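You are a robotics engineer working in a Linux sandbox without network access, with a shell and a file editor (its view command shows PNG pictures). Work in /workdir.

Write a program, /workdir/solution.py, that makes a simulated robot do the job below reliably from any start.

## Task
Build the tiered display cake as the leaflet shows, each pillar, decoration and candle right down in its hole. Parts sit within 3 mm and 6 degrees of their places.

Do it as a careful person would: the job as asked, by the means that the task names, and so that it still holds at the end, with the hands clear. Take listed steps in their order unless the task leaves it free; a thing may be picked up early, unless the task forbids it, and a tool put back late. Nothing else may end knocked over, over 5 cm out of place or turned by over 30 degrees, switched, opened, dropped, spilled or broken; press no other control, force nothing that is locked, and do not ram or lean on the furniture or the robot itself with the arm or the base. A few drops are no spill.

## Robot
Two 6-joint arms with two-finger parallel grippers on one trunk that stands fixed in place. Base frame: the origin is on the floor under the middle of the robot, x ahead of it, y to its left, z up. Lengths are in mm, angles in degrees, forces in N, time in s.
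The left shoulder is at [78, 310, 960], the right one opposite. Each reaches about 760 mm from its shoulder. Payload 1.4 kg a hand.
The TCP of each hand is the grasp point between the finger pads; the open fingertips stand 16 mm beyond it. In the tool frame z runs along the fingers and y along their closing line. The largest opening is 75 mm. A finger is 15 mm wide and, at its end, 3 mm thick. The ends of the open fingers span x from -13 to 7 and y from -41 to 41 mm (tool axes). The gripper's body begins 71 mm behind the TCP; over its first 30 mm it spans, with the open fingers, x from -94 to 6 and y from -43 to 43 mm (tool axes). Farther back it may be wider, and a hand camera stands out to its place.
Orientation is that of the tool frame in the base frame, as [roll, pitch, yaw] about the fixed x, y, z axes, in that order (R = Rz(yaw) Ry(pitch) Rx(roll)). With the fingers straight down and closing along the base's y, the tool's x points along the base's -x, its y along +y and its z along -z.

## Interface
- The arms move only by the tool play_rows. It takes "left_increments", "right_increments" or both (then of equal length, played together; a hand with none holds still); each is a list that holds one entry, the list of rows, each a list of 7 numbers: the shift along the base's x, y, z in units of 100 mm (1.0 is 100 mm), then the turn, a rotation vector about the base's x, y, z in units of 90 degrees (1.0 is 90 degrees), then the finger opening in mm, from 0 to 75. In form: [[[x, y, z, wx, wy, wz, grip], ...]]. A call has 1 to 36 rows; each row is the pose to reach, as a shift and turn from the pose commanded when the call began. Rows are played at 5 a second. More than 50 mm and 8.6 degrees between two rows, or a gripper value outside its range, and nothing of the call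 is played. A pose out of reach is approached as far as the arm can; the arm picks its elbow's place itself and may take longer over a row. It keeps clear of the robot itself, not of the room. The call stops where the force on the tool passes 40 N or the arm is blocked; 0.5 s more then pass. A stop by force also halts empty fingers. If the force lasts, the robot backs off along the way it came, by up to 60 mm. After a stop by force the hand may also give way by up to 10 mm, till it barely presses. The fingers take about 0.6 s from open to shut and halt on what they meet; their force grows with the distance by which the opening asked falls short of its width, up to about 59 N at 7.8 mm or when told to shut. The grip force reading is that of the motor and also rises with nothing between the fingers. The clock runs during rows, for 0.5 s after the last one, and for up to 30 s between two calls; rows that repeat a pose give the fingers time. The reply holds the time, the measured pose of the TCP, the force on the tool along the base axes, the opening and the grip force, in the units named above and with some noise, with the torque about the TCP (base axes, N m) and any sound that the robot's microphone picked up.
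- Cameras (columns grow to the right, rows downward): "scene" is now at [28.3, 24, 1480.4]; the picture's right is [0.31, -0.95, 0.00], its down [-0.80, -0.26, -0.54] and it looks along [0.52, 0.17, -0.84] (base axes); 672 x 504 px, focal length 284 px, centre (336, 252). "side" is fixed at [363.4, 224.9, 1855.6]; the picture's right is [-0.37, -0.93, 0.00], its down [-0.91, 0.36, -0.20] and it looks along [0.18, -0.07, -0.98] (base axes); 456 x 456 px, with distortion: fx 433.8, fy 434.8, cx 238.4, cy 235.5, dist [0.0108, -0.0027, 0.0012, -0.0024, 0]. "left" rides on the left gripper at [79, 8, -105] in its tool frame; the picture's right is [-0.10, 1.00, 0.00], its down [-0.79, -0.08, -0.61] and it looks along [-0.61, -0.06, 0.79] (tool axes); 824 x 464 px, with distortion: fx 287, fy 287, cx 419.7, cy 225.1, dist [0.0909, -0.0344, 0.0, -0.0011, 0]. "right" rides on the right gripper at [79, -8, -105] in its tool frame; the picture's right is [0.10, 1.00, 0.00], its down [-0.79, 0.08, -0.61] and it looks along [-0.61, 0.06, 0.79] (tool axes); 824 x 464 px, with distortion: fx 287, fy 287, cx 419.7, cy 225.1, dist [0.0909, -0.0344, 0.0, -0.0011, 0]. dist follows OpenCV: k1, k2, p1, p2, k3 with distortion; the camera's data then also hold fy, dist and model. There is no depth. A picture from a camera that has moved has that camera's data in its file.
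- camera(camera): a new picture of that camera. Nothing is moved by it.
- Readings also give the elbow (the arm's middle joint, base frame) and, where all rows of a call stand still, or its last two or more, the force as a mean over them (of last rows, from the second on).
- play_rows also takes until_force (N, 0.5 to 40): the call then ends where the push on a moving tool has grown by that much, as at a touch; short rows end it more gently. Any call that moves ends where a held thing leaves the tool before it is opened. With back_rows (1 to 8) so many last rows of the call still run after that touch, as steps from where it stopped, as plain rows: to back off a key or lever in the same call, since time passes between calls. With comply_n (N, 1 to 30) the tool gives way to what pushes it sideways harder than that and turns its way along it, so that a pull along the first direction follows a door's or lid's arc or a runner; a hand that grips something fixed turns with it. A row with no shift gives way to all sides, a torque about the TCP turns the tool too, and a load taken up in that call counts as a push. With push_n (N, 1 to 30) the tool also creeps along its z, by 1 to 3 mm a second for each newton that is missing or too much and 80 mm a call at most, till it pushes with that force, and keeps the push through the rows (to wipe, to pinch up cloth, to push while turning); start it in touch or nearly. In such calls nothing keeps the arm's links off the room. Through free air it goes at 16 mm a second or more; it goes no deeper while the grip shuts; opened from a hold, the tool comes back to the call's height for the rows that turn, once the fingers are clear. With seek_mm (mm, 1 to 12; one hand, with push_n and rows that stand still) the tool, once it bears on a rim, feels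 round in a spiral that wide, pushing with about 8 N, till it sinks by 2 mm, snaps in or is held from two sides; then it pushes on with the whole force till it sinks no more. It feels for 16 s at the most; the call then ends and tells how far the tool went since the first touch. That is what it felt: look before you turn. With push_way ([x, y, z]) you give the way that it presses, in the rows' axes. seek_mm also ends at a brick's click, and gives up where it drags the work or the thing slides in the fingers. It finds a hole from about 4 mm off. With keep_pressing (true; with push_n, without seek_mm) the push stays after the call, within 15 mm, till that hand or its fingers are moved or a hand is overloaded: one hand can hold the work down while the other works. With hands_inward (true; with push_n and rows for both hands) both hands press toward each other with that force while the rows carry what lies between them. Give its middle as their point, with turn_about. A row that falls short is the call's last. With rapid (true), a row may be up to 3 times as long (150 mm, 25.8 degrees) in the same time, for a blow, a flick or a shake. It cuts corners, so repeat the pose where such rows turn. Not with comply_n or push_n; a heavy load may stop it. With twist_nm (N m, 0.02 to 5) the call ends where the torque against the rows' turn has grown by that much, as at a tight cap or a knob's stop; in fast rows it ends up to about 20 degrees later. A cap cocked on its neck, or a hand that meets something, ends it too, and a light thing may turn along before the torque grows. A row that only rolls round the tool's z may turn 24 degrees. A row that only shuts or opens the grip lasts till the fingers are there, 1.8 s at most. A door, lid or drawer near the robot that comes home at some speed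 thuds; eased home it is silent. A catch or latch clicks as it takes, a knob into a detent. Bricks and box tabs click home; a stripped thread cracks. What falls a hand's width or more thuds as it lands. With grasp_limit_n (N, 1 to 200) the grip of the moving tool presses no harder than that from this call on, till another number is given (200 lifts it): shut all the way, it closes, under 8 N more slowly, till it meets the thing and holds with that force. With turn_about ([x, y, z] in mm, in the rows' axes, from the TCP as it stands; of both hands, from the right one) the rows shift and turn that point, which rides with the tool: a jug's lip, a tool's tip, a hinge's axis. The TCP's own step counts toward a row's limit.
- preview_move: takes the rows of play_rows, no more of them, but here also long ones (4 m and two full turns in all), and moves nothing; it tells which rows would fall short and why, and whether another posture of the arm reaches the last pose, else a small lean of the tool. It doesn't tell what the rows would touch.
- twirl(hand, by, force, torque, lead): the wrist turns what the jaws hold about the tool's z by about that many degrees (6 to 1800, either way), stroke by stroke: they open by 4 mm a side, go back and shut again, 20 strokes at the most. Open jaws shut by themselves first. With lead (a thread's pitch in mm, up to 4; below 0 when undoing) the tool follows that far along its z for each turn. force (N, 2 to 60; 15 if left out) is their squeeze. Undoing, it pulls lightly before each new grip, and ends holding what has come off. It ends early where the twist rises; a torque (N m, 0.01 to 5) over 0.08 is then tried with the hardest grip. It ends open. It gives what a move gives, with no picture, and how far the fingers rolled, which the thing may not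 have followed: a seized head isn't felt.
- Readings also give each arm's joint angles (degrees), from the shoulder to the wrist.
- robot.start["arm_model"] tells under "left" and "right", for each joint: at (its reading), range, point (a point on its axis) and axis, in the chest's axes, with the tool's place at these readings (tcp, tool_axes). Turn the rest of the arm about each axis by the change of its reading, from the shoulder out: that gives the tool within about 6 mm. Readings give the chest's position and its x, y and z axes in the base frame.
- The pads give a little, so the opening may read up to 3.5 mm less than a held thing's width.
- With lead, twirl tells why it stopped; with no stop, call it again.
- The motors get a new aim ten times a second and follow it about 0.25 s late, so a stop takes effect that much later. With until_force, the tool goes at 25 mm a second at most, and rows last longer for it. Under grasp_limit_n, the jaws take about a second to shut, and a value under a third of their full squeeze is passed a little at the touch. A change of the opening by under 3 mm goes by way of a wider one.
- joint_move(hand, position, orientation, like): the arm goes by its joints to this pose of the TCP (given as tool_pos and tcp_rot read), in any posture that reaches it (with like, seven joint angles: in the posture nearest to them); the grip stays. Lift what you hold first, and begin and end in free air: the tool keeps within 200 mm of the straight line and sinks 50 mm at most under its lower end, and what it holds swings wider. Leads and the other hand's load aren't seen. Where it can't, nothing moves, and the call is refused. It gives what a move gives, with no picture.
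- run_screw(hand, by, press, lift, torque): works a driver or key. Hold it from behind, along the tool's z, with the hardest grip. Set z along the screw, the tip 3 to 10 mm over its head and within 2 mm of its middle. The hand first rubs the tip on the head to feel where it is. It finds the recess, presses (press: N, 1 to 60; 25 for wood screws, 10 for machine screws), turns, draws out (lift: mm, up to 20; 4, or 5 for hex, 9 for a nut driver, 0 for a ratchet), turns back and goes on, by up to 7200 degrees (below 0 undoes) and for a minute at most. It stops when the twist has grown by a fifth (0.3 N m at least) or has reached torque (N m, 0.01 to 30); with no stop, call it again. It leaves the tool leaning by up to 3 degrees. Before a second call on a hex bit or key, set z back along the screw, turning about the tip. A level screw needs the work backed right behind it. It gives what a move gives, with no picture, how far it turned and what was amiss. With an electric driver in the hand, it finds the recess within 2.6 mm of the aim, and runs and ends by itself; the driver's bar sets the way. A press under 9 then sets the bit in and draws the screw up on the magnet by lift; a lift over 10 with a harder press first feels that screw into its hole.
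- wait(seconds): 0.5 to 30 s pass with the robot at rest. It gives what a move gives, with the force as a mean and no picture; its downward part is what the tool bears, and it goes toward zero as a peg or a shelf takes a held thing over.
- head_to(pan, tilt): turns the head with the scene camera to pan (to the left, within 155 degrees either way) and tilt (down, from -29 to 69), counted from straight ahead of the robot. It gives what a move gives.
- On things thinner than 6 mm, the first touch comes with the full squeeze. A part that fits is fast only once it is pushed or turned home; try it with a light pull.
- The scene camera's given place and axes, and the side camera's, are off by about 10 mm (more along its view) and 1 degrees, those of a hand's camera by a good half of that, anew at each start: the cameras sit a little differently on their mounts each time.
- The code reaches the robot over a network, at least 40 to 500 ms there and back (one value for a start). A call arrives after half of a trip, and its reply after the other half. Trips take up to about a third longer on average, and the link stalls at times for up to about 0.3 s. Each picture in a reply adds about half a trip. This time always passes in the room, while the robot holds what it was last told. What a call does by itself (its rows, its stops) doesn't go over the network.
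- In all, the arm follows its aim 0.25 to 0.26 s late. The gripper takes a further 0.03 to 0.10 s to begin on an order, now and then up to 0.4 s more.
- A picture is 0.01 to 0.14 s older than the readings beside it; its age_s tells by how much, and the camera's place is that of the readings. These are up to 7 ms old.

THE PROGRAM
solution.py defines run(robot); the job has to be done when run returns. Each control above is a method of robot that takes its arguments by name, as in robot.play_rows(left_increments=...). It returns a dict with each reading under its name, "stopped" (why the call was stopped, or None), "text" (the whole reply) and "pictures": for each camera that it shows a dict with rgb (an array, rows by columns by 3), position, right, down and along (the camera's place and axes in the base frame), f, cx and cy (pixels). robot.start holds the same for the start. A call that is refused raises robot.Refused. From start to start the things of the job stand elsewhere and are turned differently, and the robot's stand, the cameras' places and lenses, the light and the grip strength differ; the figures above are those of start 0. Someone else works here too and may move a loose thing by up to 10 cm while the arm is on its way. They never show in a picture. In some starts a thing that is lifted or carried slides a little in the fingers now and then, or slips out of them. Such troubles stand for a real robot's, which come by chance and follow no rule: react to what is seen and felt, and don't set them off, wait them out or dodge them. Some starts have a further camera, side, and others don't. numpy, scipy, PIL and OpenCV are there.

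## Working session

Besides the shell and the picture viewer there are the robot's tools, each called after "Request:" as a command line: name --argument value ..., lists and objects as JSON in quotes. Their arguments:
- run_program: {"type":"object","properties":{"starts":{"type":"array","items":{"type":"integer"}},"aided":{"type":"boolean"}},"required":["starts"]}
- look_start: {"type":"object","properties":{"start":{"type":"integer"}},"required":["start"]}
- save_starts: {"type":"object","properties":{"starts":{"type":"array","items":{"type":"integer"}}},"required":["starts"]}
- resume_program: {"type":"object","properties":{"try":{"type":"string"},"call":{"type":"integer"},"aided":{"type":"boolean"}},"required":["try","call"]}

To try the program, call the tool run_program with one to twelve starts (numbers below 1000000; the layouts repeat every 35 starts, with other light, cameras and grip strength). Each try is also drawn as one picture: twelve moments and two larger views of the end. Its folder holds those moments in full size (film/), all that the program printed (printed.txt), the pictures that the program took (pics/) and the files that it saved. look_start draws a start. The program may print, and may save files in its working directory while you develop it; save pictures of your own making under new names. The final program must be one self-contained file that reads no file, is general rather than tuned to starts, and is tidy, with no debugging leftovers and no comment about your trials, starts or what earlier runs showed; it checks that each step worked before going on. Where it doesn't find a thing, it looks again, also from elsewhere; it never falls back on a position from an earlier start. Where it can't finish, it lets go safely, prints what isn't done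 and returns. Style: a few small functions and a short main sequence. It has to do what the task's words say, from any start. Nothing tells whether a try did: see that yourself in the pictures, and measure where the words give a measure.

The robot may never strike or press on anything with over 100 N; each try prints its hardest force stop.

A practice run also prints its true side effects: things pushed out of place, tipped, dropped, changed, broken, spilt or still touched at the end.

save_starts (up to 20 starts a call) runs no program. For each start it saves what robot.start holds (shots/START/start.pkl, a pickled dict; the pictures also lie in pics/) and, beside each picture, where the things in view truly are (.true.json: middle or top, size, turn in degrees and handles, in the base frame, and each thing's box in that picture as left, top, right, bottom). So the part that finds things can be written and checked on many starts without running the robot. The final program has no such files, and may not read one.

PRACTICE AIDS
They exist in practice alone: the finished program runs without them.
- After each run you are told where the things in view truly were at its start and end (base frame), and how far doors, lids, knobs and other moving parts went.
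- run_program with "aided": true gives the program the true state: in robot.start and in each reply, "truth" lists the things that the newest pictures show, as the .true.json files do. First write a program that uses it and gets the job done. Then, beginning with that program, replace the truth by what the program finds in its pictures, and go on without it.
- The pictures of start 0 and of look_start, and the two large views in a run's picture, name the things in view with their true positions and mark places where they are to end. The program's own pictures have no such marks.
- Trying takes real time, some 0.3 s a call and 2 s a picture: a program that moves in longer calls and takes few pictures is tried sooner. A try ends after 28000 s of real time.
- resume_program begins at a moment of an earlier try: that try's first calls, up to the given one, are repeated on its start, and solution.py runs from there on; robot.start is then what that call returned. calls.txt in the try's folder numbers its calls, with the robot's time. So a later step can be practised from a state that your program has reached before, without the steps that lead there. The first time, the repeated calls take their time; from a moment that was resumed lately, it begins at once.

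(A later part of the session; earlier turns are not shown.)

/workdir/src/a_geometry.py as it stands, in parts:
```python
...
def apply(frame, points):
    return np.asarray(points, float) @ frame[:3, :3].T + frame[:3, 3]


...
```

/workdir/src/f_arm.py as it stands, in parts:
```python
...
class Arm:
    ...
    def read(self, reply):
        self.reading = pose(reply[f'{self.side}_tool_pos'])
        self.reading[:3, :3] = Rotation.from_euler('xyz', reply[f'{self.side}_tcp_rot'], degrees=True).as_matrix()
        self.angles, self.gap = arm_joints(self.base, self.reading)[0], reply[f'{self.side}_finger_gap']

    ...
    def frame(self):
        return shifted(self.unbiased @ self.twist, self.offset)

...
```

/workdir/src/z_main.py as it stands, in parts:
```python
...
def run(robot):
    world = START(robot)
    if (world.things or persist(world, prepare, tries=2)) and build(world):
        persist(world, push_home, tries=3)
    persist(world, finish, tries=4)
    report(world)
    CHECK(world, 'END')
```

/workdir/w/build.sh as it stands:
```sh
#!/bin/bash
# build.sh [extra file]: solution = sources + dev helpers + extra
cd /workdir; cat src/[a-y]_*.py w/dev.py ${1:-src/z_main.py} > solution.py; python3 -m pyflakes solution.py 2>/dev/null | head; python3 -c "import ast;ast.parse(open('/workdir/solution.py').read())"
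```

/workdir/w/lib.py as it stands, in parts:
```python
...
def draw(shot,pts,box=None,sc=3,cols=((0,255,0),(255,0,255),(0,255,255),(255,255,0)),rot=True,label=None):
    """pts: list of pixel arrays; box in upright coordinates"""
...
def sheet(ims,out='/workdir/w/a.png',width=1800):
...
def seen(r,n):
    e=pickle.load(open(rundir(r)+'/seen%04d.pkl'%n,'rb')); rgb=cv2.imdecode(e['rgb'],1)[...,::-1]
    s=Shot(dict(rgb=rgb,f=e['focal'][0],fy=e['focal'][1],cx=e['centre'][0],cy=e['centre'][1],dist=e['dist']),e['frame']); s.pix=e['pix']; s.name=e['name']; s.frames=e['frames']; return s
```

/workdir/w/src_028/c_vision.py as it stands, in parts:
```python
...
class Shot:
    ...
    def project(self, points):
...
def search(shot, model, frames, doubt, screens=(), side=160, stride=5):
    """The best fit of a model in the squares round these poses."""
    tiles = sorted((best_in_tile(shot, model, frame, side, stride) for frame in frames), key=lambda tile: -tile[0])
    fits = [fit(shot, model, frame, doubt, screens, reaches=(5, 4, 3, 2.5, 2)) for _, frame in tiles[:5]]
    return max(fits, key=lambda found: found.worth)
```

```bash
cd /workdir; cat src/k_shift.py src/l_recover.py src/z_main.py
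```

```text
# ---------------------------------------------------------------- shifting the cake

SLIDING = 3.0       # N


def draw_near(world, attempt):
    """Draws the large tier within easy reach, by the bell in its middle."""
    arm, cake, bell = world.left, world.cake, world.cake.children[0]
    goal = working_place(world, cake)
    hold = inverse(bell.frame) @ pose(origin(bell.frame)) @ grasp_on(BELL, bearing(goal - arm.base), 40 + 2 * attempt)
    rest(world, world.right)
    grasp(world, arm, bell, hold)
    try:
        for _ in range(3):
            way, start = (goal - origin(cake.frame)) * (1, 1, 0), arm.frame
            if length(way) < 8:
                break
            arm.follow(straight_path(start, shifted(start, way), 6), SLIDING * unit(way) - UP)
            arm.move(arm.frame)
            cake.correct(shifted(cake.frame, (origin(arm.frame) - origin(start)) * (1, 1, 0)))
            sight(world, arm, cake, 8, 4)
            LOG('DRAWN', origin(cake.frame), yaw_of(cake.frame), 'goal', goal)
    finally:
        let_go(arm, BELL)
    if length(goal - origin(cake.frame)) > 20:
        raise Trouble('the large tier could not be drawn near')


def pushing_pose(cake, heading):
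    """Both open fingertips touch the large tier's side."""
    return tool_pose(apply(upright(origin(cake.frame), heading), (-90, 0, -20)), heading, 47) @ pose((4.7, 0, -16))


def level(heading):
    return upright((0, 0, 0), heading)[:3, 0]


def pushing_heading(arm, cake, way):
    """The heading nearest to the way at which the arm gets behind the cake."""
    def cost(heading):
        behind = shifted(pushing_pose(cake, heading), -25 * level(heading))
        frames = [shifted(behind, rise * UP) for rise in (0, 50, 100, 150)]
        room = clearance(arm.clouds(frames), [TRUNK], floor=0).min()
        return abs(wrapped(heading - bearing(way))) + 10 * max(0, 20 - min(map(arm.slack, frames)), 30 - room)
    return min(np.arange(-60, 61, 5.0), key=cost)


def push_once(world, arm, cake):
    """Pushes the cake one stroke toward where it stood."""
    heading = pushing_heading(arm, cake, origin(world.home) - origin(cake.frame))
    travel(world, arm, shifted(pushing_pose(cake, heading), -25 * level(heading)))
    sight(world, arm, cake, 12, 5)
    way, start = origin(world.home) - origin(cake.frame), pushing_pose(cake, heading)
    skew = wrapped(bearing(way) - heading)
    ahead = level(heading + np.clip(skew, -12, 12))
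    stroke = np.clip(way @ ahead, 0, 90 if abs(skew) < 25 else 60)
    arm.move(shifted(start, -6 * level(heading)), pace=10)
    arm.follow(straight_path(arm.frame, shifted(start, stroke * ahead), 5), SLIDING * ahead)
    cake.correct(shifted(cake.frame, (origin(arm.frame) - origin(start)) @ ahead * ahead))
    arm.move(shifted(arm.frame, -25 * level(heading)), pace=10)
    sight(world, arm, cake, 12, 10)
    LOG('PUSHED', heading, origin(cake.frame), yaw_of(cake.frame), 'home', origin(world.home), yaw_of(world.home))


def push_home(world, attempt):
    """Pushes the finished cake back to where it stood."""
    rest(world, world.right)
    world.left.grip(75)
    for _ in range(4):
        if length(origin(world.home) - origin(world.cake.frame)) < 18 + 5 * attempt:
            return
        push_once(world, world.left, world.cake)
    raise Trouble('the cake is not back where it stood')


# ---------------------------------------------------------------- after a mishap

def back_off(world, arm):
    """Lifts a hand out of whatever it is close to."""
    if clearance(arm.clouds([arm.frame]), solids_of(world.standing()))[0] < 25:
        arm.move(via(arm, arm.frame, arm.frame[2, 3] + 50, 0), pace=8)


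def clear_hands(world):
    for arm in world.arms:
        back_off(world, arm)
    for arm in sorted(world.arms, key=lambda arm: len(arm.children)):
        rest(world, arm)


def free_arm(world, place):
    """The empty hand that is nearest to a place."""
    return min(world.arms, key=lambda arm: (len(arm.children), length(place - arm.base)))


def free_spot(world, part):
    """A pose on the table for a held part, where it and the hand are clear of all else."""
    arm, hold = part.parent, inverse(part.local)
    places = box_corners(world.table_edge + np.arange(80, 400, 40), np.arange(-200, 600, 40), [TABLE_TOP - part.kind.bottom])
    frames = [upright(place, bearing(place - arm.base) - bearing(hold[:3, 2])) for place in places]
    room = clearance(arm.clouds([frame @ hold for frame in frames]), solids_of(world.standing()), 60, floor=0)
    return frames[np.minimum(room, [arm.slack(frame @ hold) for frame in frames]).argmax()]


def set_down(world, part, frame):
    """Lowers a held part onto the table and lets go of it."""
    arm = part.parent
    tool = frame @ inverse(part.local)
    travel(world, arm, via(arm, tool, tool[2, 3] + 40, 0))
    arm.move(shifted(tool, -2 * UP), pace=5)
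    part.put(frame, None)
    if part not in world.things:
        world.things.append(part)
    let_go(arm, part.kind)


def put_back(world, part):
    """Returns a held part to where it was taken from."""
    rack, spot = part.source
    if not rack:
        return set_down(world, part, spot)
    shallow = shifted(spot, UP * max(0, -spot[2, 3] - part.kind.peg))
    place(world, replace(world.plan, parent=rack, seat=shallow), 1)
    part.local = spot


def find_fallen(world, part):
    raise Trouble(f'a fallen {part.kind.name} was not found')


def recover(world, mishap):
    """Gets the hands clear, and finds again what was lost."""
    clear_hands(world)
    if isinstance(mishap, Lost):
        thing = mishap.thing.root
        find_again(world, free_arm(world, origin(thing.frame)), thing)
    if isinstance(mishap, Fallen):
        find_fallen(world, mishap.part)
    clear_hands(world)


def persist(world, step, *arguments, tries=7):
    """Attempts a step, recovering from each mishap; tells whether it worked."""
    mishap = None
    for attempt in range(tries):
        try:
            if mishap:
                recover(world, mishap)
            step(world, attempt, *arguments)
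            return True
        except (Trouble, world.robot.Refused) as trouble:
            LOG('TROUBLE', trouble)
            CHECK(world, 'trouble')
            mishap = trouble
    print('Not done:', mishap)
    return False


# ---------------------------------------------------------------- the job

LEAFLET = {BELL: 1, PILLAR: 4, ROSE: 4, PINK_TIER: 1, SMALL_TIER: 1, HOLDER: 4, CANDLE: 4, HEART: 1}


def prepare(world, attempt):
    for arm in world.arms:
        calibrate(arm)
        arm.follow(joint_path(arm, arm.frame, resting_pose(arm)))
    world.things = []
    things = [world.cake, Thing(PINK_TIER), Thing(SMALL_TIER), full_rack(HIGH_RACK), full_rack(LOW_RACK)]
    world.table_edge = table_edge(survey(world, things), origin(world.cake.frame))
    LOG('SURVEY', *[np.r_[origin(t.frame)[:2], yaw_of(t.frame)] for t in things], world.table_edge)
    for arm in (world.right, world.left):
        rest(world, world.other(arm))
        find_bias(world, arm, world.cake)
    world.home = world.cake.frame
    CHECK(world, 'prepared')


def occupants(parent, kind, spot):
    return [child for child in parent.children if child.kind is kind and length(origin(child.local)[:2] - spot[:2]) < 15]


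def empty_places(world, kind):
    """The places on the cake that still lack a part of this kind, the farthest first."""
    places = [(parent, spot) for parent in world.cake.family() for spot in parent.kind.places.get(kind, ())
              if not occupants(parent, kind, spot)]
    return sorted(places, key=lambda place: -length(apply(place[0].frame, place[1]) - world.left.base))


def fetch(world, kind, parent, spot, variety):
    """Picks up a part for this place; one that sits badly there is taken out again."""
    parts = occupants(parent, kind, spot) or [thing for thing in world.standing()
                                              if thing.kind is kind and thing.root is not world.cake]
    if not parts:
        raise Trouble(f'no {kind.name} is left')
    for _ in range(2):
        world.plan = plan = best_plan(world, parts, parent, spot, variety)
        LOG('PLAN', kind.name, plan.arm.side, np.array(plan.note), origin(plan.part.frame))
        if plan.room < -3:
            raise Trouble(f'the hand has no room to put in a {kind.name}')
        if stands_as_planned(world, plan):
            break
    pick(world, plan)


def install(world, attempt, kind, parent, spot):
    """Takes a part to its place; after two misses it is put back and taken anew."""
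    variety = min(attempt / 2, 2)
    if world.held() and attempt % 2 == 0:
        put_back(world, world.plan.part)
    if not world.held():
        fetch(world, kind, parent, spot, variety)
    place(world, world.plan, variety)


def build(world):
    """Follows the leaflet; tells whether it came to its end."""
    for kind in LEAFLET:
        for parent, spot in empty_places(world, kind):
            if not persist(world, install, kind, parent, spot):
                return False
            CHECK(world, kind.name)
            if kind is BELL:
                persist(world, draw_near)
                CHECK(world, 'drawn')
    return True


def finish(world, attempt):
    """Lets go of whatever is still held, and takes both hands away."""
    for part in world.held():
        if attempt < 2:
            put_back(world, part)
        else:
            set_down(world, part, free_spot(world, part))
    clear_hands(world)


def report(world):
    for kind, count in LEAFLET.items():
        missing = count - sum(thing.kind is kind for thing in world.cake.family())
        if missing:
            print(f'Not on the cake: {missing} x {kind.name}')


def run(robot):
    world = START(robot)
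    if (world.things or persist(world, prepare, tries=2)) and build(world):
        persist(world, push_home, tries=3)
    persist(world, finish, tries=4)
    report(world)
    CHECK(world, 'END')
```

```bash
cd /workdir; cat w/sum.sh w/log.sh w/ins.sh w/resume.sh; ls runs | tail -14; grep -n "PLAN\|TROUBLE\|STOPPED" runs/033_start61/log.txt | cut -c1-170
```

```text
#!/bin/bash
# sum.sh RUNPREFIX : notable events per start
for d in /workdir/runs/$1*; do b=$(basename $d); echo "== $b: $(grep -c SEATED $d/log.txt) seated; $(grep CHECK $d/log.txt | tail -1)"; /workdir/w/log.sh $b | awk '/^PLAN/{p=$2 $3; n++} /TROUBLE|STOP|SHORT|SOUND|PUSHED|DRAWN|NOTE/{print " " n " " p ": " $0}' | cut -c1-170 | head -${2:-14}; done
#!/bin/bash
# log.sh RUN : log with picture numbers joined to their lines
d=$(ls -d /workdir/runs/$1 2>/dev/null || ls -d /workdir/runs/$1* | tail -1); awk '/^      #/{printf " %s",$1; next}{printf "%s%s",(NR>1?"\n":""),$0}END{print ""}' $d/log.txt | sed 's/  */ /g; s/\[ /[/g'
#!/bin/bash
# ins.sh RUN : per placement, the tips
/workdir/w/log.sh $1 | awk '/^PLAN/{printf "\n%s\n",substr($0,1,60)} /^ tip/{sub(/ tilt.*/,""); sub(/ tip /,""); printf "%s",$0} /TROUBLE|POOR/{printf " %s ",$1} /SEATED/{printf " OK"}'; echo
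#!/bin/bash
# resume.sh RUN CALL [extra]: build with that state
cd /workdir; w/build.sh $3; python3 - "$1" "$2" <<'PY'
import sys,glob,base64
f=sorted(glob.glob('/workdir/runs/%s*'%sys.argv[1]))[0]+'/state%04d.pkl'%int(sys.argv[2])
s=open('/workdir/solution.py').read().replace('RESUME=None','RESUME=%r'%base64.b64encode(open(f,'rb').read())); open('/workdir/solution.py','w').write(s)
PY
032_start50
032_start52
033_start57
033_start58
033_start60
033_start61
033_start62
033_start63
033_start64
033_start65
033_start66
033_start67
033_start68
033_start69
35:PLAN bell left [ 40.0  45.0 -15.0  14.1  18.3] [461.9 396.5 782.0]
40:PLAN bell left [ 40.0  45.0 -15.0  14.1  18.3] [442.3 402.5 782.0]
136:PLAN pillar left [ 40.0  37.5 -15.0  14.8  30.0] [487.4 460.5 782.0]
213:PLAN pillar left [40.0 37.5 -7.5 14.8 28.8] [476.5 510.4 782.0]
291:PLAN pillar left [ 40.0  37.5 -22.5  14.8  28.0] [468.5 555.9 782.0]
370:PLAN pillar left [ 40.0  30.0 -15.0  30.0  30.0] [459.0 605.7 782.0]
445:PLAN rose left [15.0 37.5  0.0 10.8 14.8] [403.5 593.6 782.0]
512:PLAN rose left [ 10.0  37.5 -82.5  11.2  14.8] [409.7 543.9 782.0]
578:PLAN rose left [ 40.0  45.0 -45.0   9.9  13.9] [420.0 492.5 782.0]
644:PLAN rose left [ 40.0   7.5 -15.0   9.9  13.9] [431.4 444.5 782.0]
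718:PLAN pink tier left [ 40.0 -15.0 -15.0  30.0  30.0] [647.4 388.8 813.4]
722:PLAN pink tier left [ 40.0 -15.0 -15.0  30.0  30.0] [627.2 380.5 813.4]
782:PLAN small tier right [55.0 52.5 45.0 11.1 25.0] [654.5 -69.8 785.0]
786:PLAN small tier left [ 50.0 -45.0 -15.0  12.8  25.0] [633.9 -75.2 785.0]
850:PLAN candle holder left [ 20.0 -30.0   0.0   9.5   4.2] [469.6 -62.2 766.0]
856:PLAN candle holder left [ 20.0 -30.0   0.0   9.5   4.2] [449.9 -73.5 766.0]
926:PLAN candle holder right [60.0 37.5 90.0 10.1  9.1] [ 436.7 -121.8  766.0]
1160:TROUBLE the candle holder did not go into its place
1189:TROUBLE the candle holder is not to be seen in the hand
1388:TROUBLE the candle holder did not go into its place
1542:TROUBLE the candle holder did not go into its place
1582:STOPPED 648 stopped in row 2 (right hand): the force on the tool passed its limit at 44 N (the readings are from after the stop); the commanded pose is now the measu
1584:STOPPED 649 stopped in row 3 (right hand): the force on the tool passed its limit at 53 N (the readings are from after the stop); the commanded pose is now the measu
1586:STOPPED 650 stopped in row 3 (right hand): the force on the tool passed its limit at 46 N (the readings are from after the stop); the commanded pose is now the measu
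1611:TROUBLE the candle holder is not to be seen in the hand
1713:PLAN candle holder left [ 60.0 -15.0 -52.5  10.1   0.7] [ 425.0 -164.9  766.0]
1719:PLAN candle holder left [ 60.0 -22.5 -52.5  10.1   0.7] [ 385.6 -149.1  766.0]
1847:PLAN candle holder left [ 45.0 -30.0   0.0   9.7   8.4] [ 365.3 -201.0  766.0]
1853:PLAN candle holder left [ 45.0 -30.0   0.0   9.7   8.4] [ 365.7 -184.6  766.0]
2000:PLAN candle left [ 40.0 -15.0 -37.5  21.6  14.1] [ 417.4 -104.1  746.0]
2006:PLAN candle left [ 40.0 -15.0 -37.5  21.6  14.1] [ 458.4 -102.6  746.0]
2107:PLAN candle left [  40.0  -22.5 -135.0   24.3   14.1] [ 432.2 -178.3  746.0]
2113:PLAN candle right [55.0 52.5 22.5 24.8 11.3] [ 426.4 -215.5  746.0]
2229:PLAN candle left [ 45.0 -15.0 -37.5  24.4  11.1] [ 443.0 -173.2  746.0]
2235:PLAN candle left [ 45.0 -30.0 -37.5  24.4  11.1] [ 473.3 -195.2  746.0]
2344:PLAN candle left [ 40.0 -37.5 -30.0  15.2  13.4] [ 460.4 -115.7  746.0]
2350:PLAN candle left [ 50.0  22.5 -30.0  14.0  13.4] [505.0 -95.3 746.0]
2438:PLAN heart left [ 50.0 -15.0 -15.0  14.1  15.1] [468.9 -67.7 766.0]
2444:PLAN heart right [60.0 15.0 15.0 15.2 21.2] [494.2 -43.4 766.0]
2620:TROUBLE the heart could not be brought over its place
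2777:TROUBLE the heart could not be brought over its place
3012:TROUBLE a heart has fallen
3016:TROUBLE a fallen heart was not found
3020:PLAN heart right [60.0 15.0 15.0 25.2 10.3] [548.6 -65.9 766.1]
3026:TROUBLE the low rack is not where it was
3050:TROUBLE the low rack was not found again
3054:PLAN heart right [60.0  7.5  7.5 18.7  7.1] [548.6 -65.9 766.1]
3060:TROUBLE the low rack is not where it was
```

```bash
cd /workdir; cat w/lib.py w/show.py w/zoom.py w/ed.py w/cases.py w/tr.py; cat w/dry.py
```

```text
import glob,json,pickle,sys,os,time
_src=''.join(open(f).read() for f in sorted(glob.glob('/workdir/src/[a-y]_*.py')))
exec(compile(_src,'src','exec'),globals())
from scipy.optimize import least_squares
np.set_printoptions(suppress=True,linewidth=200,precision=2)
def load(path):
    c=json.load(open(path[:-4]+'.json')); c['rgb']=cv2.imread(path)[...,::-1].copy()
    for k in ('position','right','down','along'): c[k]=np.array(c[k],float)
    return c
def draw(shot,pts,box=None,sc=3,cols=((0,255,0),(255,0,255),(0,255,255),(255,255,0)),rot=True,label=None):
    """pts: list of pixel arrays; box in upright coordinates"""
    im=np.clip(shot.rgb,0,255).astype(np.uint8)[...,::-1]
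    if rot: im=im[::-1,::-1]; pts=[shot.size-1-p for p in pts]
    if box is None:
        a=np.vstack(pts); box=[*np.maximum(a.min(0)-15,0).astype(int),*np.minimum(a.max(0)+15,shot.size).astype(int)]
    im=cv2.resize(np.ascontiguousarray(im[box[1]:box[3],box[0]:box[2]]),None,fx=sc,fy=sc,interpolation=cv2.INTER_CUBIC)
    for k,p in enumerate(pts):
        for u in (p-box[:2]+.5)*sc-.5: cv2.circle(im,tuple(int(v) for v in np.round(u*8)),8 if sc>=2 else 5,cols[k%len(cols)],-1,cv2.LINE_AA,3)
    if label: cv2.putText(im,str(label),(3,14),0,0.5,(0,255,255),1)
    return im
def sheet(ims,out='/workdir/w/a.png',width=1800):
    rows=[[]]; w=0
    for i in ims:
        i=i[:,:width]
        if w+i.shape[1]>width: rows.append([]); w=0
        rows[-1].append(i); w+=i.shape[1]
    R=[]
    for r in rows:
        h=max(i.shape[0] for i in r); x=np.hstack([np.pad(i,((0,h-i.shape[0]),(0,0),(0,0))) for i in r]); R.append(x)
    W=max(x.shape[1] for x in R)
    cv2.imwrite(out,np.vstack([np.pad(x,((0,0),(0,W-x.shape[1]),(0,0))) for x in R]))
def tool_of(rep,side):
    T=pose(rep[side+'_tool_pos']); T[:3,:3]=Rotation.from_euler('xyz',rep[side+'_tcp_rot'],degrees=True).as_matrix(); return T
EYES=pickle.load(open('/workdir/w/eyes.pkl','rb'))
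def hshot(e,start,side=None):
    side=side or e.get('side','left'); T=tool_of(e['rep'],side); s=Shot(e['pic'],T@EYES[start,side]); s.tool=T; s.gap=e['rep'][side+'_finger_gap']; s.hand=moved(hand_solids(s.gap),T); return s
def fshot(path,start,gap=75):
    """from a saved picture file"""
    p=load(path); side='left' if 'left' in os.path.basename(path) else 'right'
    st=pickle.load(open(f'/workdir/shots/{start}/start.pkl','rb')); C=inverse(tool_of(st,side))@camera_pose(st['pictures'][side])
    T=camera_pose(p)@inverse(C); s=Shot(p,T@EYES[start,side]); s.tool=T; s.gap=gap; s.hand=moved(hand_solids(gap),T); return s
def truth(start):
    return json.load(open(f'/workdir/shots/{start}/pics/000_scene.true.json'))
from scipy.spatial import cKDTree
def side_view(shot,F,z0,z1,rr,sc=7,gain=1.0):
    e=apply(inverse(F),shot.eye); u=unit(np.array([-e[1],e[0],0]))
    zs=np.arange(z1,z0,-1/sc); rs=np.arange(-rr,rr,1/sc)
    pts=zs[:,None,None]*UP+rs[None,:,None]*u
    pix=shot.project(apply(F,pts.reshape(-1,3))).reshape(len(zs),len(rs),2).astype(np.float32)
    im=np.clip(cv2.remap(shot.rgb,pix,None,cv2.INTER_CUBIC)*gain,0,255).astype(np.uint8)[...,::-1].copy(); o=im.copy()
    for z in range(int(np.ceil(z0/5))*5,int(z1),5):
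        y=int(round((z1-z)*sc)); cv2.line(o,(0,y),(im.shape[1],y),(255,255,0),1)
    for r in range(-int(rr/5)*5,int(rr)+1,5):
        x=int(round((r+rr)*sc)); cv2.line(o,(x,0),(x,im.shape[0]),(255,255,0) if r else (0,255,255),1)
    im=cv2.addWeighted(im,.75,o,.25,0)
    for z in range(int(np.ceil(z0/10))*10,int(z1),10): cv2.putText(im,str(z),(0,int((z1-z)*sc)),0,.4,(0,255,255),1)
    cv2.putText(im,'el %d'%np.degrees(np.arctan2(e[2]-(z0+z1)/2,np.hypot(*e[:2]))),(25,12),0,.4,(0,255,255),1)
    return im
def refine(build,x0,sig,shots,frames,doubt=spread(3,1,1),reaches=(4,3,2,2,2),names=None):
    """joint fit of shape parameters and poses"""
    x=np.array(x0,float); n=len(x); G=list(frames); frames=list(frames); sig=np.broadcast_to(sig,n).astype(float); m=len(shots)
    for reach in reaches:
        N=n+6*m; H=np.zeros((N,N)); g=np.zeros(N); H[:n,:n]=np.diag(1/sig**2); g[:n]=(x0-x)/sig**2; res=[]
        M=build(x); MP=[build(x+0.08*np.eye(n)[k]) for k in range(n)]
        for i,(sh,F) in enumerate(zip(shots,frames)):
            scr=getattr(sh,'hand',())
            pts,pix,nor,col=visible_outline(sh,moved(M,F),scr); off,st=find_edges(sh,pix,nor,col,reach)
            J=np.zeros((len(pts),N)); J[:,n+6*i:n+6*i+6]=np.einsum('nik,ni->nk',pixel_jacobian(sh,pts,pix,F),nor)
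            for k in range(n):
                _,p2,n2,_=visible_outline(sh,moved(MP[k],F),scr); d,j=cKDTree(np.c_[p2,n2*3]).query(np.c_[pix,nor*3])
                J[:,k]=np.where(d<3,np.clip(((p2[j]-pix)*unit(nor+n2[j])).sum(1)/0.08,-6,6),0)
            w=np.clip((st-3)/12,0,1)/(1+(off/(reach/3))**2)**2; res.append(off[st>6])
            H+=J.T@(J*w[:,None]); g+=J.T@(w*off); s=slice(n+6*i,n+6*i+6); D=np.linalg.inv(doubt); H[s,s]+=D; g[s]+=D@step_between(F,G[i])
        d=np.linalg.solve(H,g); x=x+d[:n]; frames=[nudged(F,d[n+6*i:n+6*i+6]) for i,F in enumerate(frames)]
    sd=np.sqrt(np.diag(np.linalg.inv(H)))[:n]
    print('median res %.2f'%np.median(abs(np.concatenate(res))),' '.join(f'{names[k] if names else k}={x[k]:.1f}({sd[k]:.1f})' for k in range(n)))
    return x,frames
def kept(run):
    out={}
    for e in pickle.load(open(glob.glob(f'/workdir/runs/{run}*')[0]+'/shots.pkl','rb')):
        s=Shot(e['pic'],e['tool']@e['camera']); s.tool=e['tool']; s.gap=e['gap']; s.hand=moved(hand_solids(s.gap),s.tool); s.side=e['side']; out[e['name']]=s
    return out
def LOG(*a): print(*a)
def SEEN(*a): pass
def CHECK(*a): pass
def rundir(r): return f'/workdir/runs/{r}' if os.path.isdir(f'/workdir/runs/{r}') else sorted(glob.glob(f'/workdir/runs/{r}*'))[-1]
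def seen(r,n):
    e=pickle.load(open(rundir(r)+'/seen%04d.pkl'%n,'rb')); rgb=cv2.imdecode(e['rgb'],1)[...,::-1]
    s=Shot(dict(rgb=rgb,f=e['focal'][0],fy=e['focal'][1],cx=e['centre'][0],cy=e['centre'][1],dist=e['dist']),e['frame']); s.pix=e['pix']; s.name=e['name']; s.frames=e['frames']; return s
"""show.py run scale n1 n2 ... ; n suffixed with f = full frame, p = no overlay"""
from lib import *
r,sc=sys.argv[1],float(sys.argv[2]); ims=[]
for a in sys.argv[3:]:
    n=int(a.rstrip('fpw')); s=seen(r,n); full='f' in a or not len(s.pix); box=[0,0,*s.size] if full else None
    if not full:
        p=s.size-1-s.pix; m=45 if 'w' in a else 15; box=[*np.maximum(p.min(0)-m,0).astype(int),*np.minimum(p.max(0)+m,s.size).astype(int)]
    k=0.6 if full else min(sc,620/(box[2]-box[0]),520/(box[3]-box[1]))
    ims.append(draw(s,[] if 'p' in a else [s.pix[::2]],box,k,label=f'{n} {s.name}'))
sheet(ims,width=1500)
"""zoom.py run halfsize_mm n... : crop round the part frame"""
from lib import *
r,h=sys.argv[1],float(sys.argv[2]); ims=[]
for a in sys.argv[3:]:
    n=int(a.rstrip('p')); s=seen(r,n); at=origin(s.frames[0]); c=s.size-1-s.project(at)[0]; m=h*s.focal[0]/((at-s.eye)@s.frame[:3,2])
    box=[*np.maximum(c-m,0).astype(int),*np.minimum(c+m,s.size).astype(int)]
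    ims.append(draw(s,[] if 'p' in a else [s.pix[::2]],box,370/(2*m),label=f'{n} {s.name}'))
sheet(ims,width=1500)
def sub(f,a,b,n=1):
    f='/workdir/src/'+f.replace('.py','')+'.py'; s=open(f).read(); assert s.count(a)>=1,(f,a); open(f,'w').write(s.replace(a,b) if n==0 else s.replace(a,b,n))
def between(f,a,b,new):
    f='/workdir/src/'+f.replace('.py','')+'.py'; s=open(f).read(); i=s.index(a); j=s.index(b,i) if b else len(s); open(f,'w').write(s[:i]+new+s[j:])
"""test cases: pictures with a known world"""
from lib import *
import re
KINDS={k.name:k for k in list(globals().values()) if isinstance(k,Kind)}
def restore(path):
    class U(pickle.Unpickler):
        def persistent_load(s,i): return None if i[0]=='robot' else KINDS[i[1]] if i[0]=='kind' else globals()[i[1]]
    st=U(open(path,'rb')).load()
    if isinstance(st,tuple): return st[1]
    for d in st['arms']: d.update(bias=np.zeros(6),angles=arm_joints(d['base'],d['reading'])[0])
    W=World.__new__(World); W.robot=None; W.arms=[]
    for d in st['arms']:
        a=Arm.__new__(Arm); vars(a).update(d,robot=None,children=[]); W.arms.append(a)
    W.left,W.right=W.arms=tuple(W.arms); every=[Thing(KINDS[n]) for n,_,_ in st['things']]
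    for t,(n,l,p) in zip(every,st['things']):
        t.local=l; t.parent=None if p is None else getattr(W,p) if isinstance(p,str) else every[p]
        if t.parent: t.parent.children.append(t)
    W.things=[every[i] for i in st['roots']]; vars(W).update(st['rest']); return W
def cases(prefix):
    for d in sorted(glob.glob(f'/workdir/runs/{prefix}*')):
        L=open(d+'/log.txt').read().splitlines()
        for i,l in enumerate(L):
            if l.startswith('SEATED') and L[i+1].startswith('CHECK') and L[i-2].strip().startswith('#'):
                call=int(re.search(r'call (\d+)',L[i+1]).group(1)); adj=L[i-3]
                for k,m in enumerate(re.finditer(r'([lr])/large tier ([\d.]+)',adj)):
                    if float(m.group(2))>0.55:
                        W=restore(d+'/state%04d.pkl'%call); n=int(L[i-2+k].strip()[1:])
                        yield os.path.basename(d),n,W,(W.left if m.group(1)=='l' else W.right),seen(os.path.basename(d),n),k==0
from lib import *
def truth(start):
    T=json.load(open(sorted(glob.glob('/workdir/shots/%d/pics/*.true.json'%(start%35)))[1]))['things']; out={}
    for name,part,K,P in(('high rack','cake pillar',HIGH_RACK,PILLAR),('low rack','cake candle',LOW_RACK,CANDLE)):
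        ps=[t for t in T if t['name']==part]; yaw=ps[0]['yaw']+90
        c=np.mean([t['centre'] for t in ps],0); loc=np.mean(K.places[P],0)
        o=c-apply(upright((0,0,0),yaw),loc); out[name]=np.r_[o[:2],yaw]
    for t in T:
        if 'tier' in t['name']: out[t['name']]=np.r_[t['centre'][:2],t['yaw']]
    return out
if __name__=='__main__':
    for s in sys.argv[1:]: print(s,truth(int(s)))
"""dry run of a solution file on a fake robot with perfect vision: dry.py FILE LAYOUT [faults]"""
import sys,os,pickle,numpy as np,tempfile,time
src=open(sys.argv[1]).read(); s=int(sys.argv[2]); faults=sys.argv[3:]
lay=pickle.load(open('/workdir/w/lay.pkl','rb'))[s]; start=pickle.load(open(f'/workdir/shots/{s}/start.pkl','rb'))
os.makedirs('/tmp/dry',exist_ok=True); os.chdir('/tmp/dry'); os.system('rm -f /tmp/dry/*')
exec(compile(src,sys.argv[1],'exec'),globals())
def SEEN(*a): pass
class Fake:
    class Refused(Exception): pass
    def __init__(r):
        r.start=start; r.T={}; r.gap={}; r.M={}; r.n=0; r.width=0
        for side in ('left','right'):
            T=pose(start[side+'_tool_pos']); T[:3,:3]=Rotation.from_euler('xyz',start[side+'_tcp_rot'],degrees=True).as_matrix()
            r.T[side]=T; r.gap[side]=75.; r.M[side]=inverse(T)@camera_pose(start['pictures'][side])
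    def reply(r):
        r.n+=1; out=dict(stopped=None,text='',time_s=r.n,pictures={})
        for side,T in r.T.items():
            out[side+'_tool_pos']=origin(T).tolist(); out[side+'_tcp_rot']=Rotation.from_matrix(T[:3,:3]).as_euler('xyz',degrees=True).tolist()
            out[side+'_finger_gap']=r.gap[side]; out[side+'_finger_force']=0.; out[side+'_contact_force']=[0,0,0]
        return out
    def play_rows(r,left_increments=None,right_increments=None,**k):
        for side,rows in (('left',left_increments),('right',right_increments)):
            if rows:
                a=np.array(rows[0]); assert 1<=len(a)<=36 and np.isfinite(a).all() and 0<=a[:,6].min() and a[:,6].max()<=75
                fr=[r.T[side]]+[nudged(r.T[side],row[:6]*np.repeat([100,90],3)) for row in a]
                for p,q in zip(fr,fr[1:]): d=step_between(p,q); assert length(d[:3])<=50 and length(d[3:])<=8.6,d
                r.T[side]=fr[-1]; r.gap[side]=max(a[-1,6],r.width)
        return r.reply()
    def wait(r,seconds): return r.reply()
    def head_to(r,pan,tilt): return r.reply()
    def camera(r,camera):
        p=dict(start['pictures'][camera])
        if camera in r.T: C=r.T[camera]@r.M[camera]; p.update(position=origin(C),right=C[:3,0],down=C[:3,1],along=C[:3,2])
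        return dict(stopped=None,text='',pictures={camera:p})
R=Fake(); FRICTION=FRICTION*0.01
def find_edges(shot,pixels,normals,colours,reach): return np.zeros(len(pixels)),np.full(len(pixels),20.)
def best_shift(*a): return np.zeros(2)
def fit_turn(shot,model,frame,*a): return Fit(frame,1,100)
def table_edge(*a): return 320.
def survey(world,things):
    for t,k in zip(things,('cake','pink','small','L','R')): t.put(upright((*origin(lay[k])[:2],740+t.kind.stand),yaw_of(lay[k])),None); world.things.append(t)
Arm.dip=lambda self,d: self.move(shifted(self.frame,-d*UP)); Arm.drift=lambda self,p: np.zeros(3)
_grasp=grasp
def grasp(world,arm,part,hold): R.width=part.kind.width-.5; return _grasp(world,arm,part,hold)
for f in faults: exec(open('/workdir/w/'+f).read())
t=time.time(); run(R); print('calls',R.n,'cpu %.0f'%(time.time()-t))
```

```bash
cd /workdir; w/log.sh 033_start61 | awk '/^PLAN candle holder right/{f=1} f' | grep -v "^ settle\|^ moved" | head -60 | cut -c1-190
```

```text
PLAN candle holder right [60.0 37.5 90.0 10.1 9.1] [436.7 -121.8 766.0]
 travel left [230.0 530.0 1050.0] rise 0 0 spare 1.5 [11.0 30.0] 21
 travel right [365.8 -155.1 895.7] rise 0 0 spare 12.0 [30.0 30.0] 14
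 repeat 0.86 0.55
 repeat 0.86 0.46
 sight right low rack [2.3 0.0 -1.1 -0.7 0.2 0.1] share 0.86 530
 travel right [431.9 -123.7 819.7] rise 0 0 spare 9.8 [30.0 27.8] 8
 sight right low rack [-1.2 2.2 -0.8 0.3 -0.2 0.5] share 0.86 735
 adjust r/low rack 0.84(675) r/candle holder 0.97(60) #156
 sight right low rack [-0.4 -0.0 -0.4 -0.0 0.0 -0.2] share 0.82 633
 adjust r/low rack 0.81(574) r/candle holder 0.75(60) #157
 grasp miss [0.6 -0.1 0.3 0.2 -0.1 -0.1]
 gripped candle holder 16.60 [0.2 -0.2 0.0 0.0 0.0 -0.1] 15.40
 lifted 16.60 [1.5 0.5 1.9 0.1 -0.2 0.1] [-1.0 0.1 -2.5]
 in hand [0.1 0.3 0.5 0.6 -0.9 -0.0] [(0.95, 80), (0.99, 80)]
 side view 21.00 181 0.54
 travel right [470.7 137.8 1003.6] rise 60 0 spare 3.0 [17.3 6.1] 20
 travel left [349.1 221.4 1011.7] rise 0 0 spare 5.3 [30.0 30.0] 24
 in hand [-0.2 0.1 -0.0 0.7 0.2 -0.0] [(0.98, 81), (0.97, 79)]
 sight right large tier [-2.7 1.4 4.2 0.5 -0.0 3.0] share 0.81 356
 sight left large tier [4.3 -2.0 3.8 1.1 0.2 -1.8] share 0.74 388
 adjust r/large tier 0.00(0) r/pink tier 0.80(358) r/candle holder 0.97(79) l/large tier 1.00(1) l/pink tier 0.75(387) l/candle holder 0.78(76) #158 #159
 tip [2.1 1.0 32.9] tilt [0.4 0.7 -3.3]
 adjust r/large tier 0.00(0) r/pink tier 0.76(369) r/candle holder 0.96(81) l/large tier 0.00(2) l/pink tier 0.76(387) l/candle holder 0.77(64) #160 #161
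 tip [-0.5 -0.4 22.2] tilt [-0.1 -0.2 -0.0]
 adjust r/large tier 0.00(2) r/pink tier 0.75(370) r/candle holder 0.94(63) l/large tier 0.00(2) l/pink tier 0.76(380) l/candle holder 0.86(42) #162 #163
 tip [-0.6 0.3 11.9] tilt [-0.7 0.7 0.2]
 adjust r/large tier 0.17(29) r/pink tier 0.72(394) r/candle holder 0.96(48) l/large tier 0.33(3) l/pink tier 0.75(381) l/candle holder 0.81(32) #164 #165
 tip [-0.7 -0.4 4.9] tilt [0.8 0.1 0.3]
 adjust r/large tier 0.00(0) r/pink tier 0.72(368) r/candle holder 0.70(81) l/large tier 0.00(3) l/pink tier 0.74(390) l/candle holder 0.10(61) #166 #167
POOR
 in hand [-0.0 -0.1 1.8 -0.6 0.0 -0.0] [(0.69, 83), (0.51, 108)]
 sight right large tier [-0.0 -0.2 -0.0 -0.0 0.0 1.0] share 0.71 370
 sight left large tier [-0.2 0.1 -0.0 0.0 0.0 -0.8] share 0.73 395
 adjust r/large tier 0.00(0) r/pink tier 0.70(372) r/candle holder 0.83(87) l/large tier 0.00(3) l/pink tier 0.72(392) l/candle holder 0.20(69) #168 #169
POOR
 tip [-1.3 -1.9 23.2] tilt [-1.9 0.2 -1.2]
 adjust r/large tier 0.00(0) r/pink tier 0.78(373) r/candle holder 0.69(108) l/large tier 0.00(3) l/pink tier 0.72(391) l/candle holder 0.25(63) #170 #171
POOR
 in hand [0.0 -0.1 -0.3 -0.7 0.0 -0.0] [(0.7, 108), (0.79, 89)]
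 sight right large tier [-0.0 0.2 0.1 0.1 0.0 -0.5] share 0.78 372
 sight left large tier [-0.1 0.2 -0.0 0.0 0.1 -0.7] share 0.72 395
 adjust r/large tier 0.00(0) r/pink tier 0.80(371) r/candle holder 0.72(99) l/large tier 0.00(3) l/pink tier 0.72(391) l/candle holder 0.28(65) #172 #173
POOR
 tip [1.7 -3.1 17.8] tilt [-2.7 0.0 0.4]
 adjust r/large tier 0.00(0) r/pink tier 0.77(367) r/candle holder 0.75(91) l/large tier 0.00(3) l/pink tier 0.71(392) l/candle holder 0.15(60) #174 #175
POOR
 in hand [0.0 -0.1 0.0 -0.6 0.1 -0.0] [(0.77, 91), (0.84, 89)]
 sight right large tier [-0.1 -0.3 -0.0 -0.0 0.0 1.1] share 0.77 367
 sight left large tier [-0.1 0.2 -0.0 0.0 0.0 -0.7] share 0.72 394
 adjust r/large tier 0.00(0) r/pink tier 0.77(366) r/candle holder 0.76(91) l/large tier 0.00(3) l/pink tier 0.73(390) l/candle holder 0.15(60) #176 #177
POOR
 tip [-1.2 0.1 22.0] tilt [-1.6 0.5 -1.4]
 adjust r/large tier 0.00(0) r/pink tier 0.74(400) r/candle holder 0.80(90) l/large tier 0.00(3) l/pink tier 0.72(391) l/candle holder 0.15(60) #178 #179
POOR
 in hand [0.0 -0.1 0.0 -0.5 0.0 -0.0] [(0.81, 90), (0.8, 89)]
 sight right large tier [0.1 0.2 -0.0 0.0 -0.0 -0.9] share 0.75 397
 sight left large tier [0.1 -0.2 -0.0 -0.0 -0.0 -0.2] share 0.75 393
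 adjust r/large tier 0.00(0) r/pink tier 0.75(397) r/candle holder 0.78(90) l/large tier 0.00(3) l/pink tier 0.75(390) l/candle holder 0.18(60) #180 #181
POOR
```

```bash
cd /workdir; cat > w/shares.py <<'E'
import re,glob,sys,numpy as np,collections
D=collections.defaultdict(list)
for d in sorted(glob.glob('/workdir/runs/%s*'%sys.argv[1])):
    if d.endswith(('61','60')): continue
    L=open(d+'/log.txt').read().splitlines(); kind=None; last=None; k=0
    for l in L:
        m=re.match(r'PLAN (.*) (left|right) ',l)
        if m: kind,side=m.group(1),m.group(2)[0]; k=0
        if l.startswith('  adjust'): last=l
        if l.startswith(' tip'):
            z=float(re.search(r'\[\s*(\S+)\s+(\S+)\s+(\S+)\]',l).group(3))
            peg={'bell':24,'pillar':32,'rose':24,'candle':10,'candle holder':16,'heart':20,'small tier':30,'pink tier':12.4}[kind]
            st='high' if z>peg+12 else 'hover' if z>peg else 'in'
            for m in re.finditer(r'([lr])/%s ([\d.]+)\((\d+)\)'%kind,last): D[kind,'lead' if m.group(1)==side else 'help',st].append((float(m.group(2)),int(m.group(3))))
for k in sorted(D):
    a=np.array(D[k]); print('%-14s %s %-5s n=%3d share'%(*k,len(a)),np.percentile(a[:,0],[0,5,20,50,90]).round(2),'count',np.percentile(a[:,1],[0,5,50]).round())
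E
python3 w/shares.py 033; grep -h travel runs/033*/log.txt | awk '{for(i=1;i<=NF;i++) if($i=="spare") print $(i+1)}' | sort -n | head -20 | tr '\n' ' '
```

```text
bell           help high  n= 10 share [0.83 0.83 0.84 0.87 0.88] count [140. 141. 146.]
bell           help hover n= 23 share [0.84 0.86 0.88 0.9  0.93] count [132. 133. 138.]
bell           help in    n= 20 share [0.89 0.92 0.93 0.96 0.97] count [76. 79. 98.]
bell           lead high  n= 10 share [0.69 0.7  0.73 0.74 0.78] count [167. 170. 176.]
bell           lead hover n= 23 share [0.68 0.69 0.71 0.75 0.78] count [168. 168. 177.]
bell           lead in    n= 20 share [0.7  0.72 0.74 0.77 0.82] count [124. 131. 142.]
candle         help high  n= 37 share [0.69 0.84 0.87 0.97 1.  ] count [48. 58. 66.]
candle         help hover n= 71 share [0.68 0.73 0.86 0.98 1.  ] count [35. 48. 64.]
candle         help in    n= 76 share [0.06 0.47 0.74 0.98 1.  ] count [17. 28. 42.]
candle         lead high  n= 37 share [0.73 0.8  0.89 0.92 0.99] count [63. 64. 72.]
candle         lead hover n= 71 share [0.74 0.76 0.9  0.92 0.98] count [29. 34. 67.]
candle         lead in    n= 76 share [0.25 0.56 0.86 0.94 0.99] count [ 8. 12. 46.]
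candle holder  help high  n= 39 share [0.77 0.78 0.82 0.92 0.97] count [52. 72. 87.]
candle holder  help hover n= 76 share [0.   0.08 0.62 0.88 0.95] count [ 0.  9. 72.]
candle holder  help in    n= 89 share [0.   0.   0.74 0.87 0.96] count [ 0.  0. 40.]
candle holder  lead high  n= 39 share [0.19 0.48 0.81 0.9  0.99] count [38. 46. 77.]
candle holder  lead hover n= 76 share [0.   0.   0.79 0.89 1.  ] count [ 0.  0. 78.]
candle holder  lead in    n= 89 share [0.   0.   0.   0.73 0.96] count [ 0.  0. 40.]
heart          help high  n=  9 share [0.54 0.57 0.64 0.73 0.79] count [130. 133. 147.]
heart          help hover n= 14 share [0.58 0.63 0.66 0.72 0.76] count [ 96. 113. 141.]
heart          help in    n= 18 share [0.43 0.45 0.63 0.87 0.89] count [60. 63. 90.]
heart          lead high  n=  9 share [0.64 0.65 0.66 0.68 0.7 ] count [146. 146. 148.]
heart          lead hover n= 14 share [0.64 0.65 0.66 0.66 0.7 ] count [146. 146. 148.]
heart          lead in    n= 18 share [0.72 0.76 0.78 0.83 0.85] count [ 97. 100. 111.]
pillar         help high  n= 44 share [0.09 0.22 0.48 0.83 0.92] count [125. 134. 173.]
pillar         help hover n=107 share [0.12 0.17 0.25 0.55 0.79] count [116. 131. 159.]
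pillar         help in    n=106 share [0.15 0.21 0.36 0.59 0.76] count [ 68.  79. 126.]
pillar         lead high  n= 44 share [0.43 0.51 0.65 0.7  0.75] count [195. 195. 199.]
pillar         lead hover n=107 share [0.38 0.4  0.47 0.69 0.77] count [167. 171. 199.]
pillar         lead in    n=106 share [0.32 0.4  0.58 0.69 0.76] count [100. 140. 174.]
pink tier      help high  n= 10 share [0.87 0.87 0.89 0.9  0.95] count [277. 282. 302.]
pink tier      help hover n= 13 share [0.87 0.88 0.89 0.91 0.96] count [274. 275. 296.]
pink tier      help in    n= 20 share [0.87 0.88 0.89 0.9  0.93] count [270. 271. 294.]
pink tier      lead high  n= 10 share [0.61 0.65 0.79 0.84 0.88] count [229. 233. 250.]
pink tier      lead hover n= 13 share [0.64 0.65 0.75 0.85 0.9 ] count [229. 235. 242.]
pink tier      lead in    n= 20 share [0.64 0.68 0.76 0.84 0.88] count [229. 229. 250.]
rose           help high  n= 41 share [0.83 0.84 0.89 0.94 0.97] count [ 89.  92. 107.]
rose           help hover n= 74 share [0.72 0.83 0.9  0.94 0.98] count [ 71.  86. 105.]
rose           help in    n= 86 share [0.68 0.81 0.89 0.94 1.  ] count [12. 29. 56.]
rose           lead high  n= 41 share [0.49 0.8  0.88 0.94 0.99] count [ 83.  84. 113.]
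rose           lead hover n= 74 share [0.45 0.47 0.9  0.96 1.  ] count [ 81.  83. 114.]
rose           lead in    n= 86 share [0.45 0.63 0.82 0.88 0.96] count [46. 50. 67.]
small tier     help high  n=  9 share [0.68 0.68 0.71 0.76 0.85] count [157. 158. 173.]
small tier     help hover n= 18 share [0.73 0.75 0.75 0.77 0.81] count [171. 172. 179.]
small tier     help in    n= 20 share [0.68 0.69 0.79 0.82 0.91] count [171. 173. 178.]
small tier     lead high  n=  9 share [0.7  0.72 0.76 0.8  0.9 ] count [158. 158. 161.]
small tier     lead hover n= 18 share [0.73 0.75 0.78 0.8  0.92] count [153. 156. 161.]
small tier     lead in    n= 20 share [0.71 0.73 0.78 0.84 0.92] count [153. 153. 161.]
-30.3 -3.2 0.0 0.0 0.0 0.1 0.1 0.1 0.1 0.1 0.1 0.1 0.2 0.3 0.3 0.3 0.3 0.3 0.3 0.4 
```

```bash
cd /workdir; w/log.sh 033_start64 | awk '/^PLAN/{n++} {print n": "$0}' | grep -v " settle\| moved\|repeat" | awk -F: '$1>=2 && $1<=7' | grep -B14 -A6 -m1 POOR | cut -c1-190; w/ins.sh 033_start64 | head -16 | cut -c1-700
```

```text
4:  gripped pillar 21.00 [-0.1 0.4 0.1 0.1 -0.1 0.1] 15.00
4:  lifted 21.00 [1.0 0.1 3.9 0.1 -0.3 -0.0] [-0.2 0.2 -3.4]
4:  in hand [-0.0 -0.6 0.6 -0.5 0.3 -0.0] [(0.79, 196), (0.78, 196)]
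4:  side view 37.00 186 0.67
4:  travel left [484.1 203.9 938.1] rise 30 0 spare 3.0 [19.8 25.0] 15
4:  travel right [459.6 67.4 895.7] rise 0 0 spare 12.0 [30.0 30.0] 33
4:  in hand [-0.6 0.2 0.5 0.2 0.8 -0.0] [(0.76, 200), (0.74, 200)]
4:  sight left large tier [-2.5 -0.8 1.1 -0.4 0.3 0.1] share 0.88 344
4:  sight right large tier [-0.0 0.8 -0.8 -0.1 0.1 0.5] share 0.76 565
4:  adjust l/large tier 0.89(347) l/pillar 0.75(196) r/large tier 0.76(564) r/pillar 0.46(164) #31 #32
4:  tip [-0.1 1.7 63.3] tilt [0.2 -0.8 0.1]
4:  adjust l/large tier 0.91(381) l/pillar 0.58(195) r/large tier 0.78(564) r/pillar 0.56(156) #33 #34
4:  tip [-2.6 -0.7 37.2] tilt [0.2 0.4 -0.3]
4:  adjust l/large tier 0.91(391) l/pillar 0.62(196) r/large tier 0.81(564) r/pillar 0.29(129) #35 #36
4: POOR
4:  in hand [2.0 -0.5 0.2 -0.5 -2.1 -0.0] [(0.71, 197), (0.72, 197)]
4:  sight left large tier [-0.2 0.1 -0.0 -0.1 -0.1 0.1] share 0.91 392
4:  sight right large tier [0.5 -0.6 0.1 0.0 -0.0 -0.7] share 0.81 562
4:  adjust l/large tier 0.91(392) l/pillar 0.70(198) r/large tier 0.82(560) r/pillar 0.31(116) #37 #38
4: POOR
4:  tip [6.8 -1.3 37.7] tilt [-1.0 -4.0 0.1]

PLAN bell left [40.0 45.0 -15.0 14.1 18.3] [393.0 354.6 782.

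PLAN bell left [40.0 45.0 -15.0 14.1 18.3] [406.8 353.9 782.
[-2.4 1.8 47.4][0.4 -2.1 29.4][0.6 -0.2 29.3][-0.8 0.3 15.4][0.6 0.4 0.6] OK
PLAN pillar left [40.0 37.5 -22.5 14.8 30.0] [464.6 400.4 78
[-1.3 1.7 52.6][2.7 -0.7 39.0][-0.1 0.5 26.8][0.1 -0.5 0.5] OK
PLAN pillar left [40.0 37.5 -15.0 14.8 27.6] [465.4 452.9 78
[-0.1 1.7 63.3][-2.6 -0.7 37.2] POOR  POOR [6.8 -1.3 37.7] POOR  POOR [0.7 -1.4 36.7] POOR  POOR [1.0 1.1 37.9] POOR  POOR [3.8 -1.4 36.9] POOR  POOR [-1.7 0.5 22.1] POOR  POOR [5.1 -0.9 12.8][-2.8 2.9 36.4] POOR  POOR [5.2 -1.5 38.8] POOR  POOR [4.8 -2.4 36.8] POOR  POOR [1.1 -1.7 36.2] POOR  POOR [-0.0 0.7 36.3][-6.7 1.8 23.1] POOR  POOR [-0.0 1.2 36.7] POOR  POOR [8.1 -1.2 37.9] POOR  POOR [4.1 -0.4 37.2] POOR  POOR [0.2 1.3 39.0] POOR  POOR [0.0 -0.7 36.2][-4.6 0.9 24.6] TROUBLE  POOR  POOR [4.4 1.7 55.0] POOR  POOR [0.6 -0.5 37.5] POOR  POOR [0.8 -0.0 36.3] POOR  POOR [3.3 -0.6 35.8] POOR  POOR [1.5 -1.2 38.9] POOR [-2.8 0.4 26.7] POOR  POOR [17.5 -3.6 19.0][-3.1 1.2 35.1] POOR  POOR [3
PLAN pillar left [40.0 -37.5 60.0 14.8 29.5] [460.8 553.5 78
 POOR  POOR [-2.6 -2.6 54.6][1.6 -0.7 37.4][0.2 2.7 24.5][1.1 2.7 1.9] OK
PLAN pillar left [40.0 37.5 -22.5 15.3 28.3] [459.5 452.2 78
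[-1.6 -0.2 58.1][0.1 -1.4 35.5][3.0 -1.0 38.6][-0.4 0.3 23.7][0.4 -0.2 1.7] OK
PLAN pillar left [40.0 30.0 -15.0 30.0 30.0] [460.6 503.9 78
[-5.3 0.2 58.0][3.3 -0.5 38.2][-1.2 0.2 22.3][-0.4 -0.5 0.3] OK
PLAN rose left [10.0 52.5 7.5 11.2 14.8] [404.9 553.8 782.0]
```

```bash
cd /workdir/w; cat > t.py <<'E'
from lib import *
import re,subprocess
out=[]
for d in sorted(glob.glob('/workdir/runs/033*')):
    b=os.path.basename(d); L=subprocess.run(['/workdir/w/log.sh',b],capture_output=True,text=True).stdout.splitlines(); n=0; done=set()
    for i,l in enumerate(L):
        if l.startswith('PLAN'): n+=1
        m=re.search(r'l/pillar ([\d.]+)\(\d+\) r/large tier \S+ r/pillar ([\d.]+)\(\d+\) #(\d+) #(\d+)',l)
        if m and L[i+1].startswith((' tip','POOR')) and n not in done:
            z=re.search(r'\[\S+ \S+ (\S+)\]',L[i+1])
            if z and 33<float(z.group(1))<42: done.add(n); out.append((float(m.group(2)),b,int(m.group(4))))
out.sort(); print([(o[0],o[1][-2:]) for o in out]); ims=[]
for sh,b,n in out[:36:3]:
    s=seen(b,n); at=apply(s.frames[0],(0,0,14)); c=s.size-1-s.project(at)[0]; k=s.focal[0]/((at-s.eye)@s.frame[:3,2]); m=np.array([34,60])*k
    box=[*np.maximum(c-m,0).astype(int),*np.minimum(c+m,s.size).astype(int)]
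    ims.append(draw(s,[],box,440/(2*m[1]),label=f'{b[-2:]} {n} {sh}'))
sheet(ims,width=1520)
E
python3 t.py
```

```text
[(0.42, '58'), (0.43, '67'), (0.47, '57'), (0.51, '60'), (0.53, '62'), (0.53, '65'), (0.54, '64'), (0.54, '66'), (0.56, '61'), (0.56, '64'), (0.56, '64'), (0.59, '68'), (0.61, '57'), (0.67, '64'), (0.69, '63'), (0.7, '62'), (0.7, '66'), (0.7, '67'), (0.72, '68'), (0.73, '65'), (0.73, '66'), (0.74, '60'), (0.74, '63'), (0.74, '67'), (0.74, '69'), (0.75, '57'), (0.75, '67'), (0.77, '61'), (0.77, '62'), (0.77, '62'), (0.77, '63'), (0.78, '65'), (0.78, '66'), (0.78, '69'), (0.79, '57'), (0.79, '61'), (0.79, '63'), (0.79, '69'), (0.8, '58'), (0.8, '69'), (0.81, '58'), (0.81, '64'), (0.81, '68'), (0.82, '60'), (0.83, '61'), (0.84, '65'), (0.88, '68'), (0.9, '60')]
```

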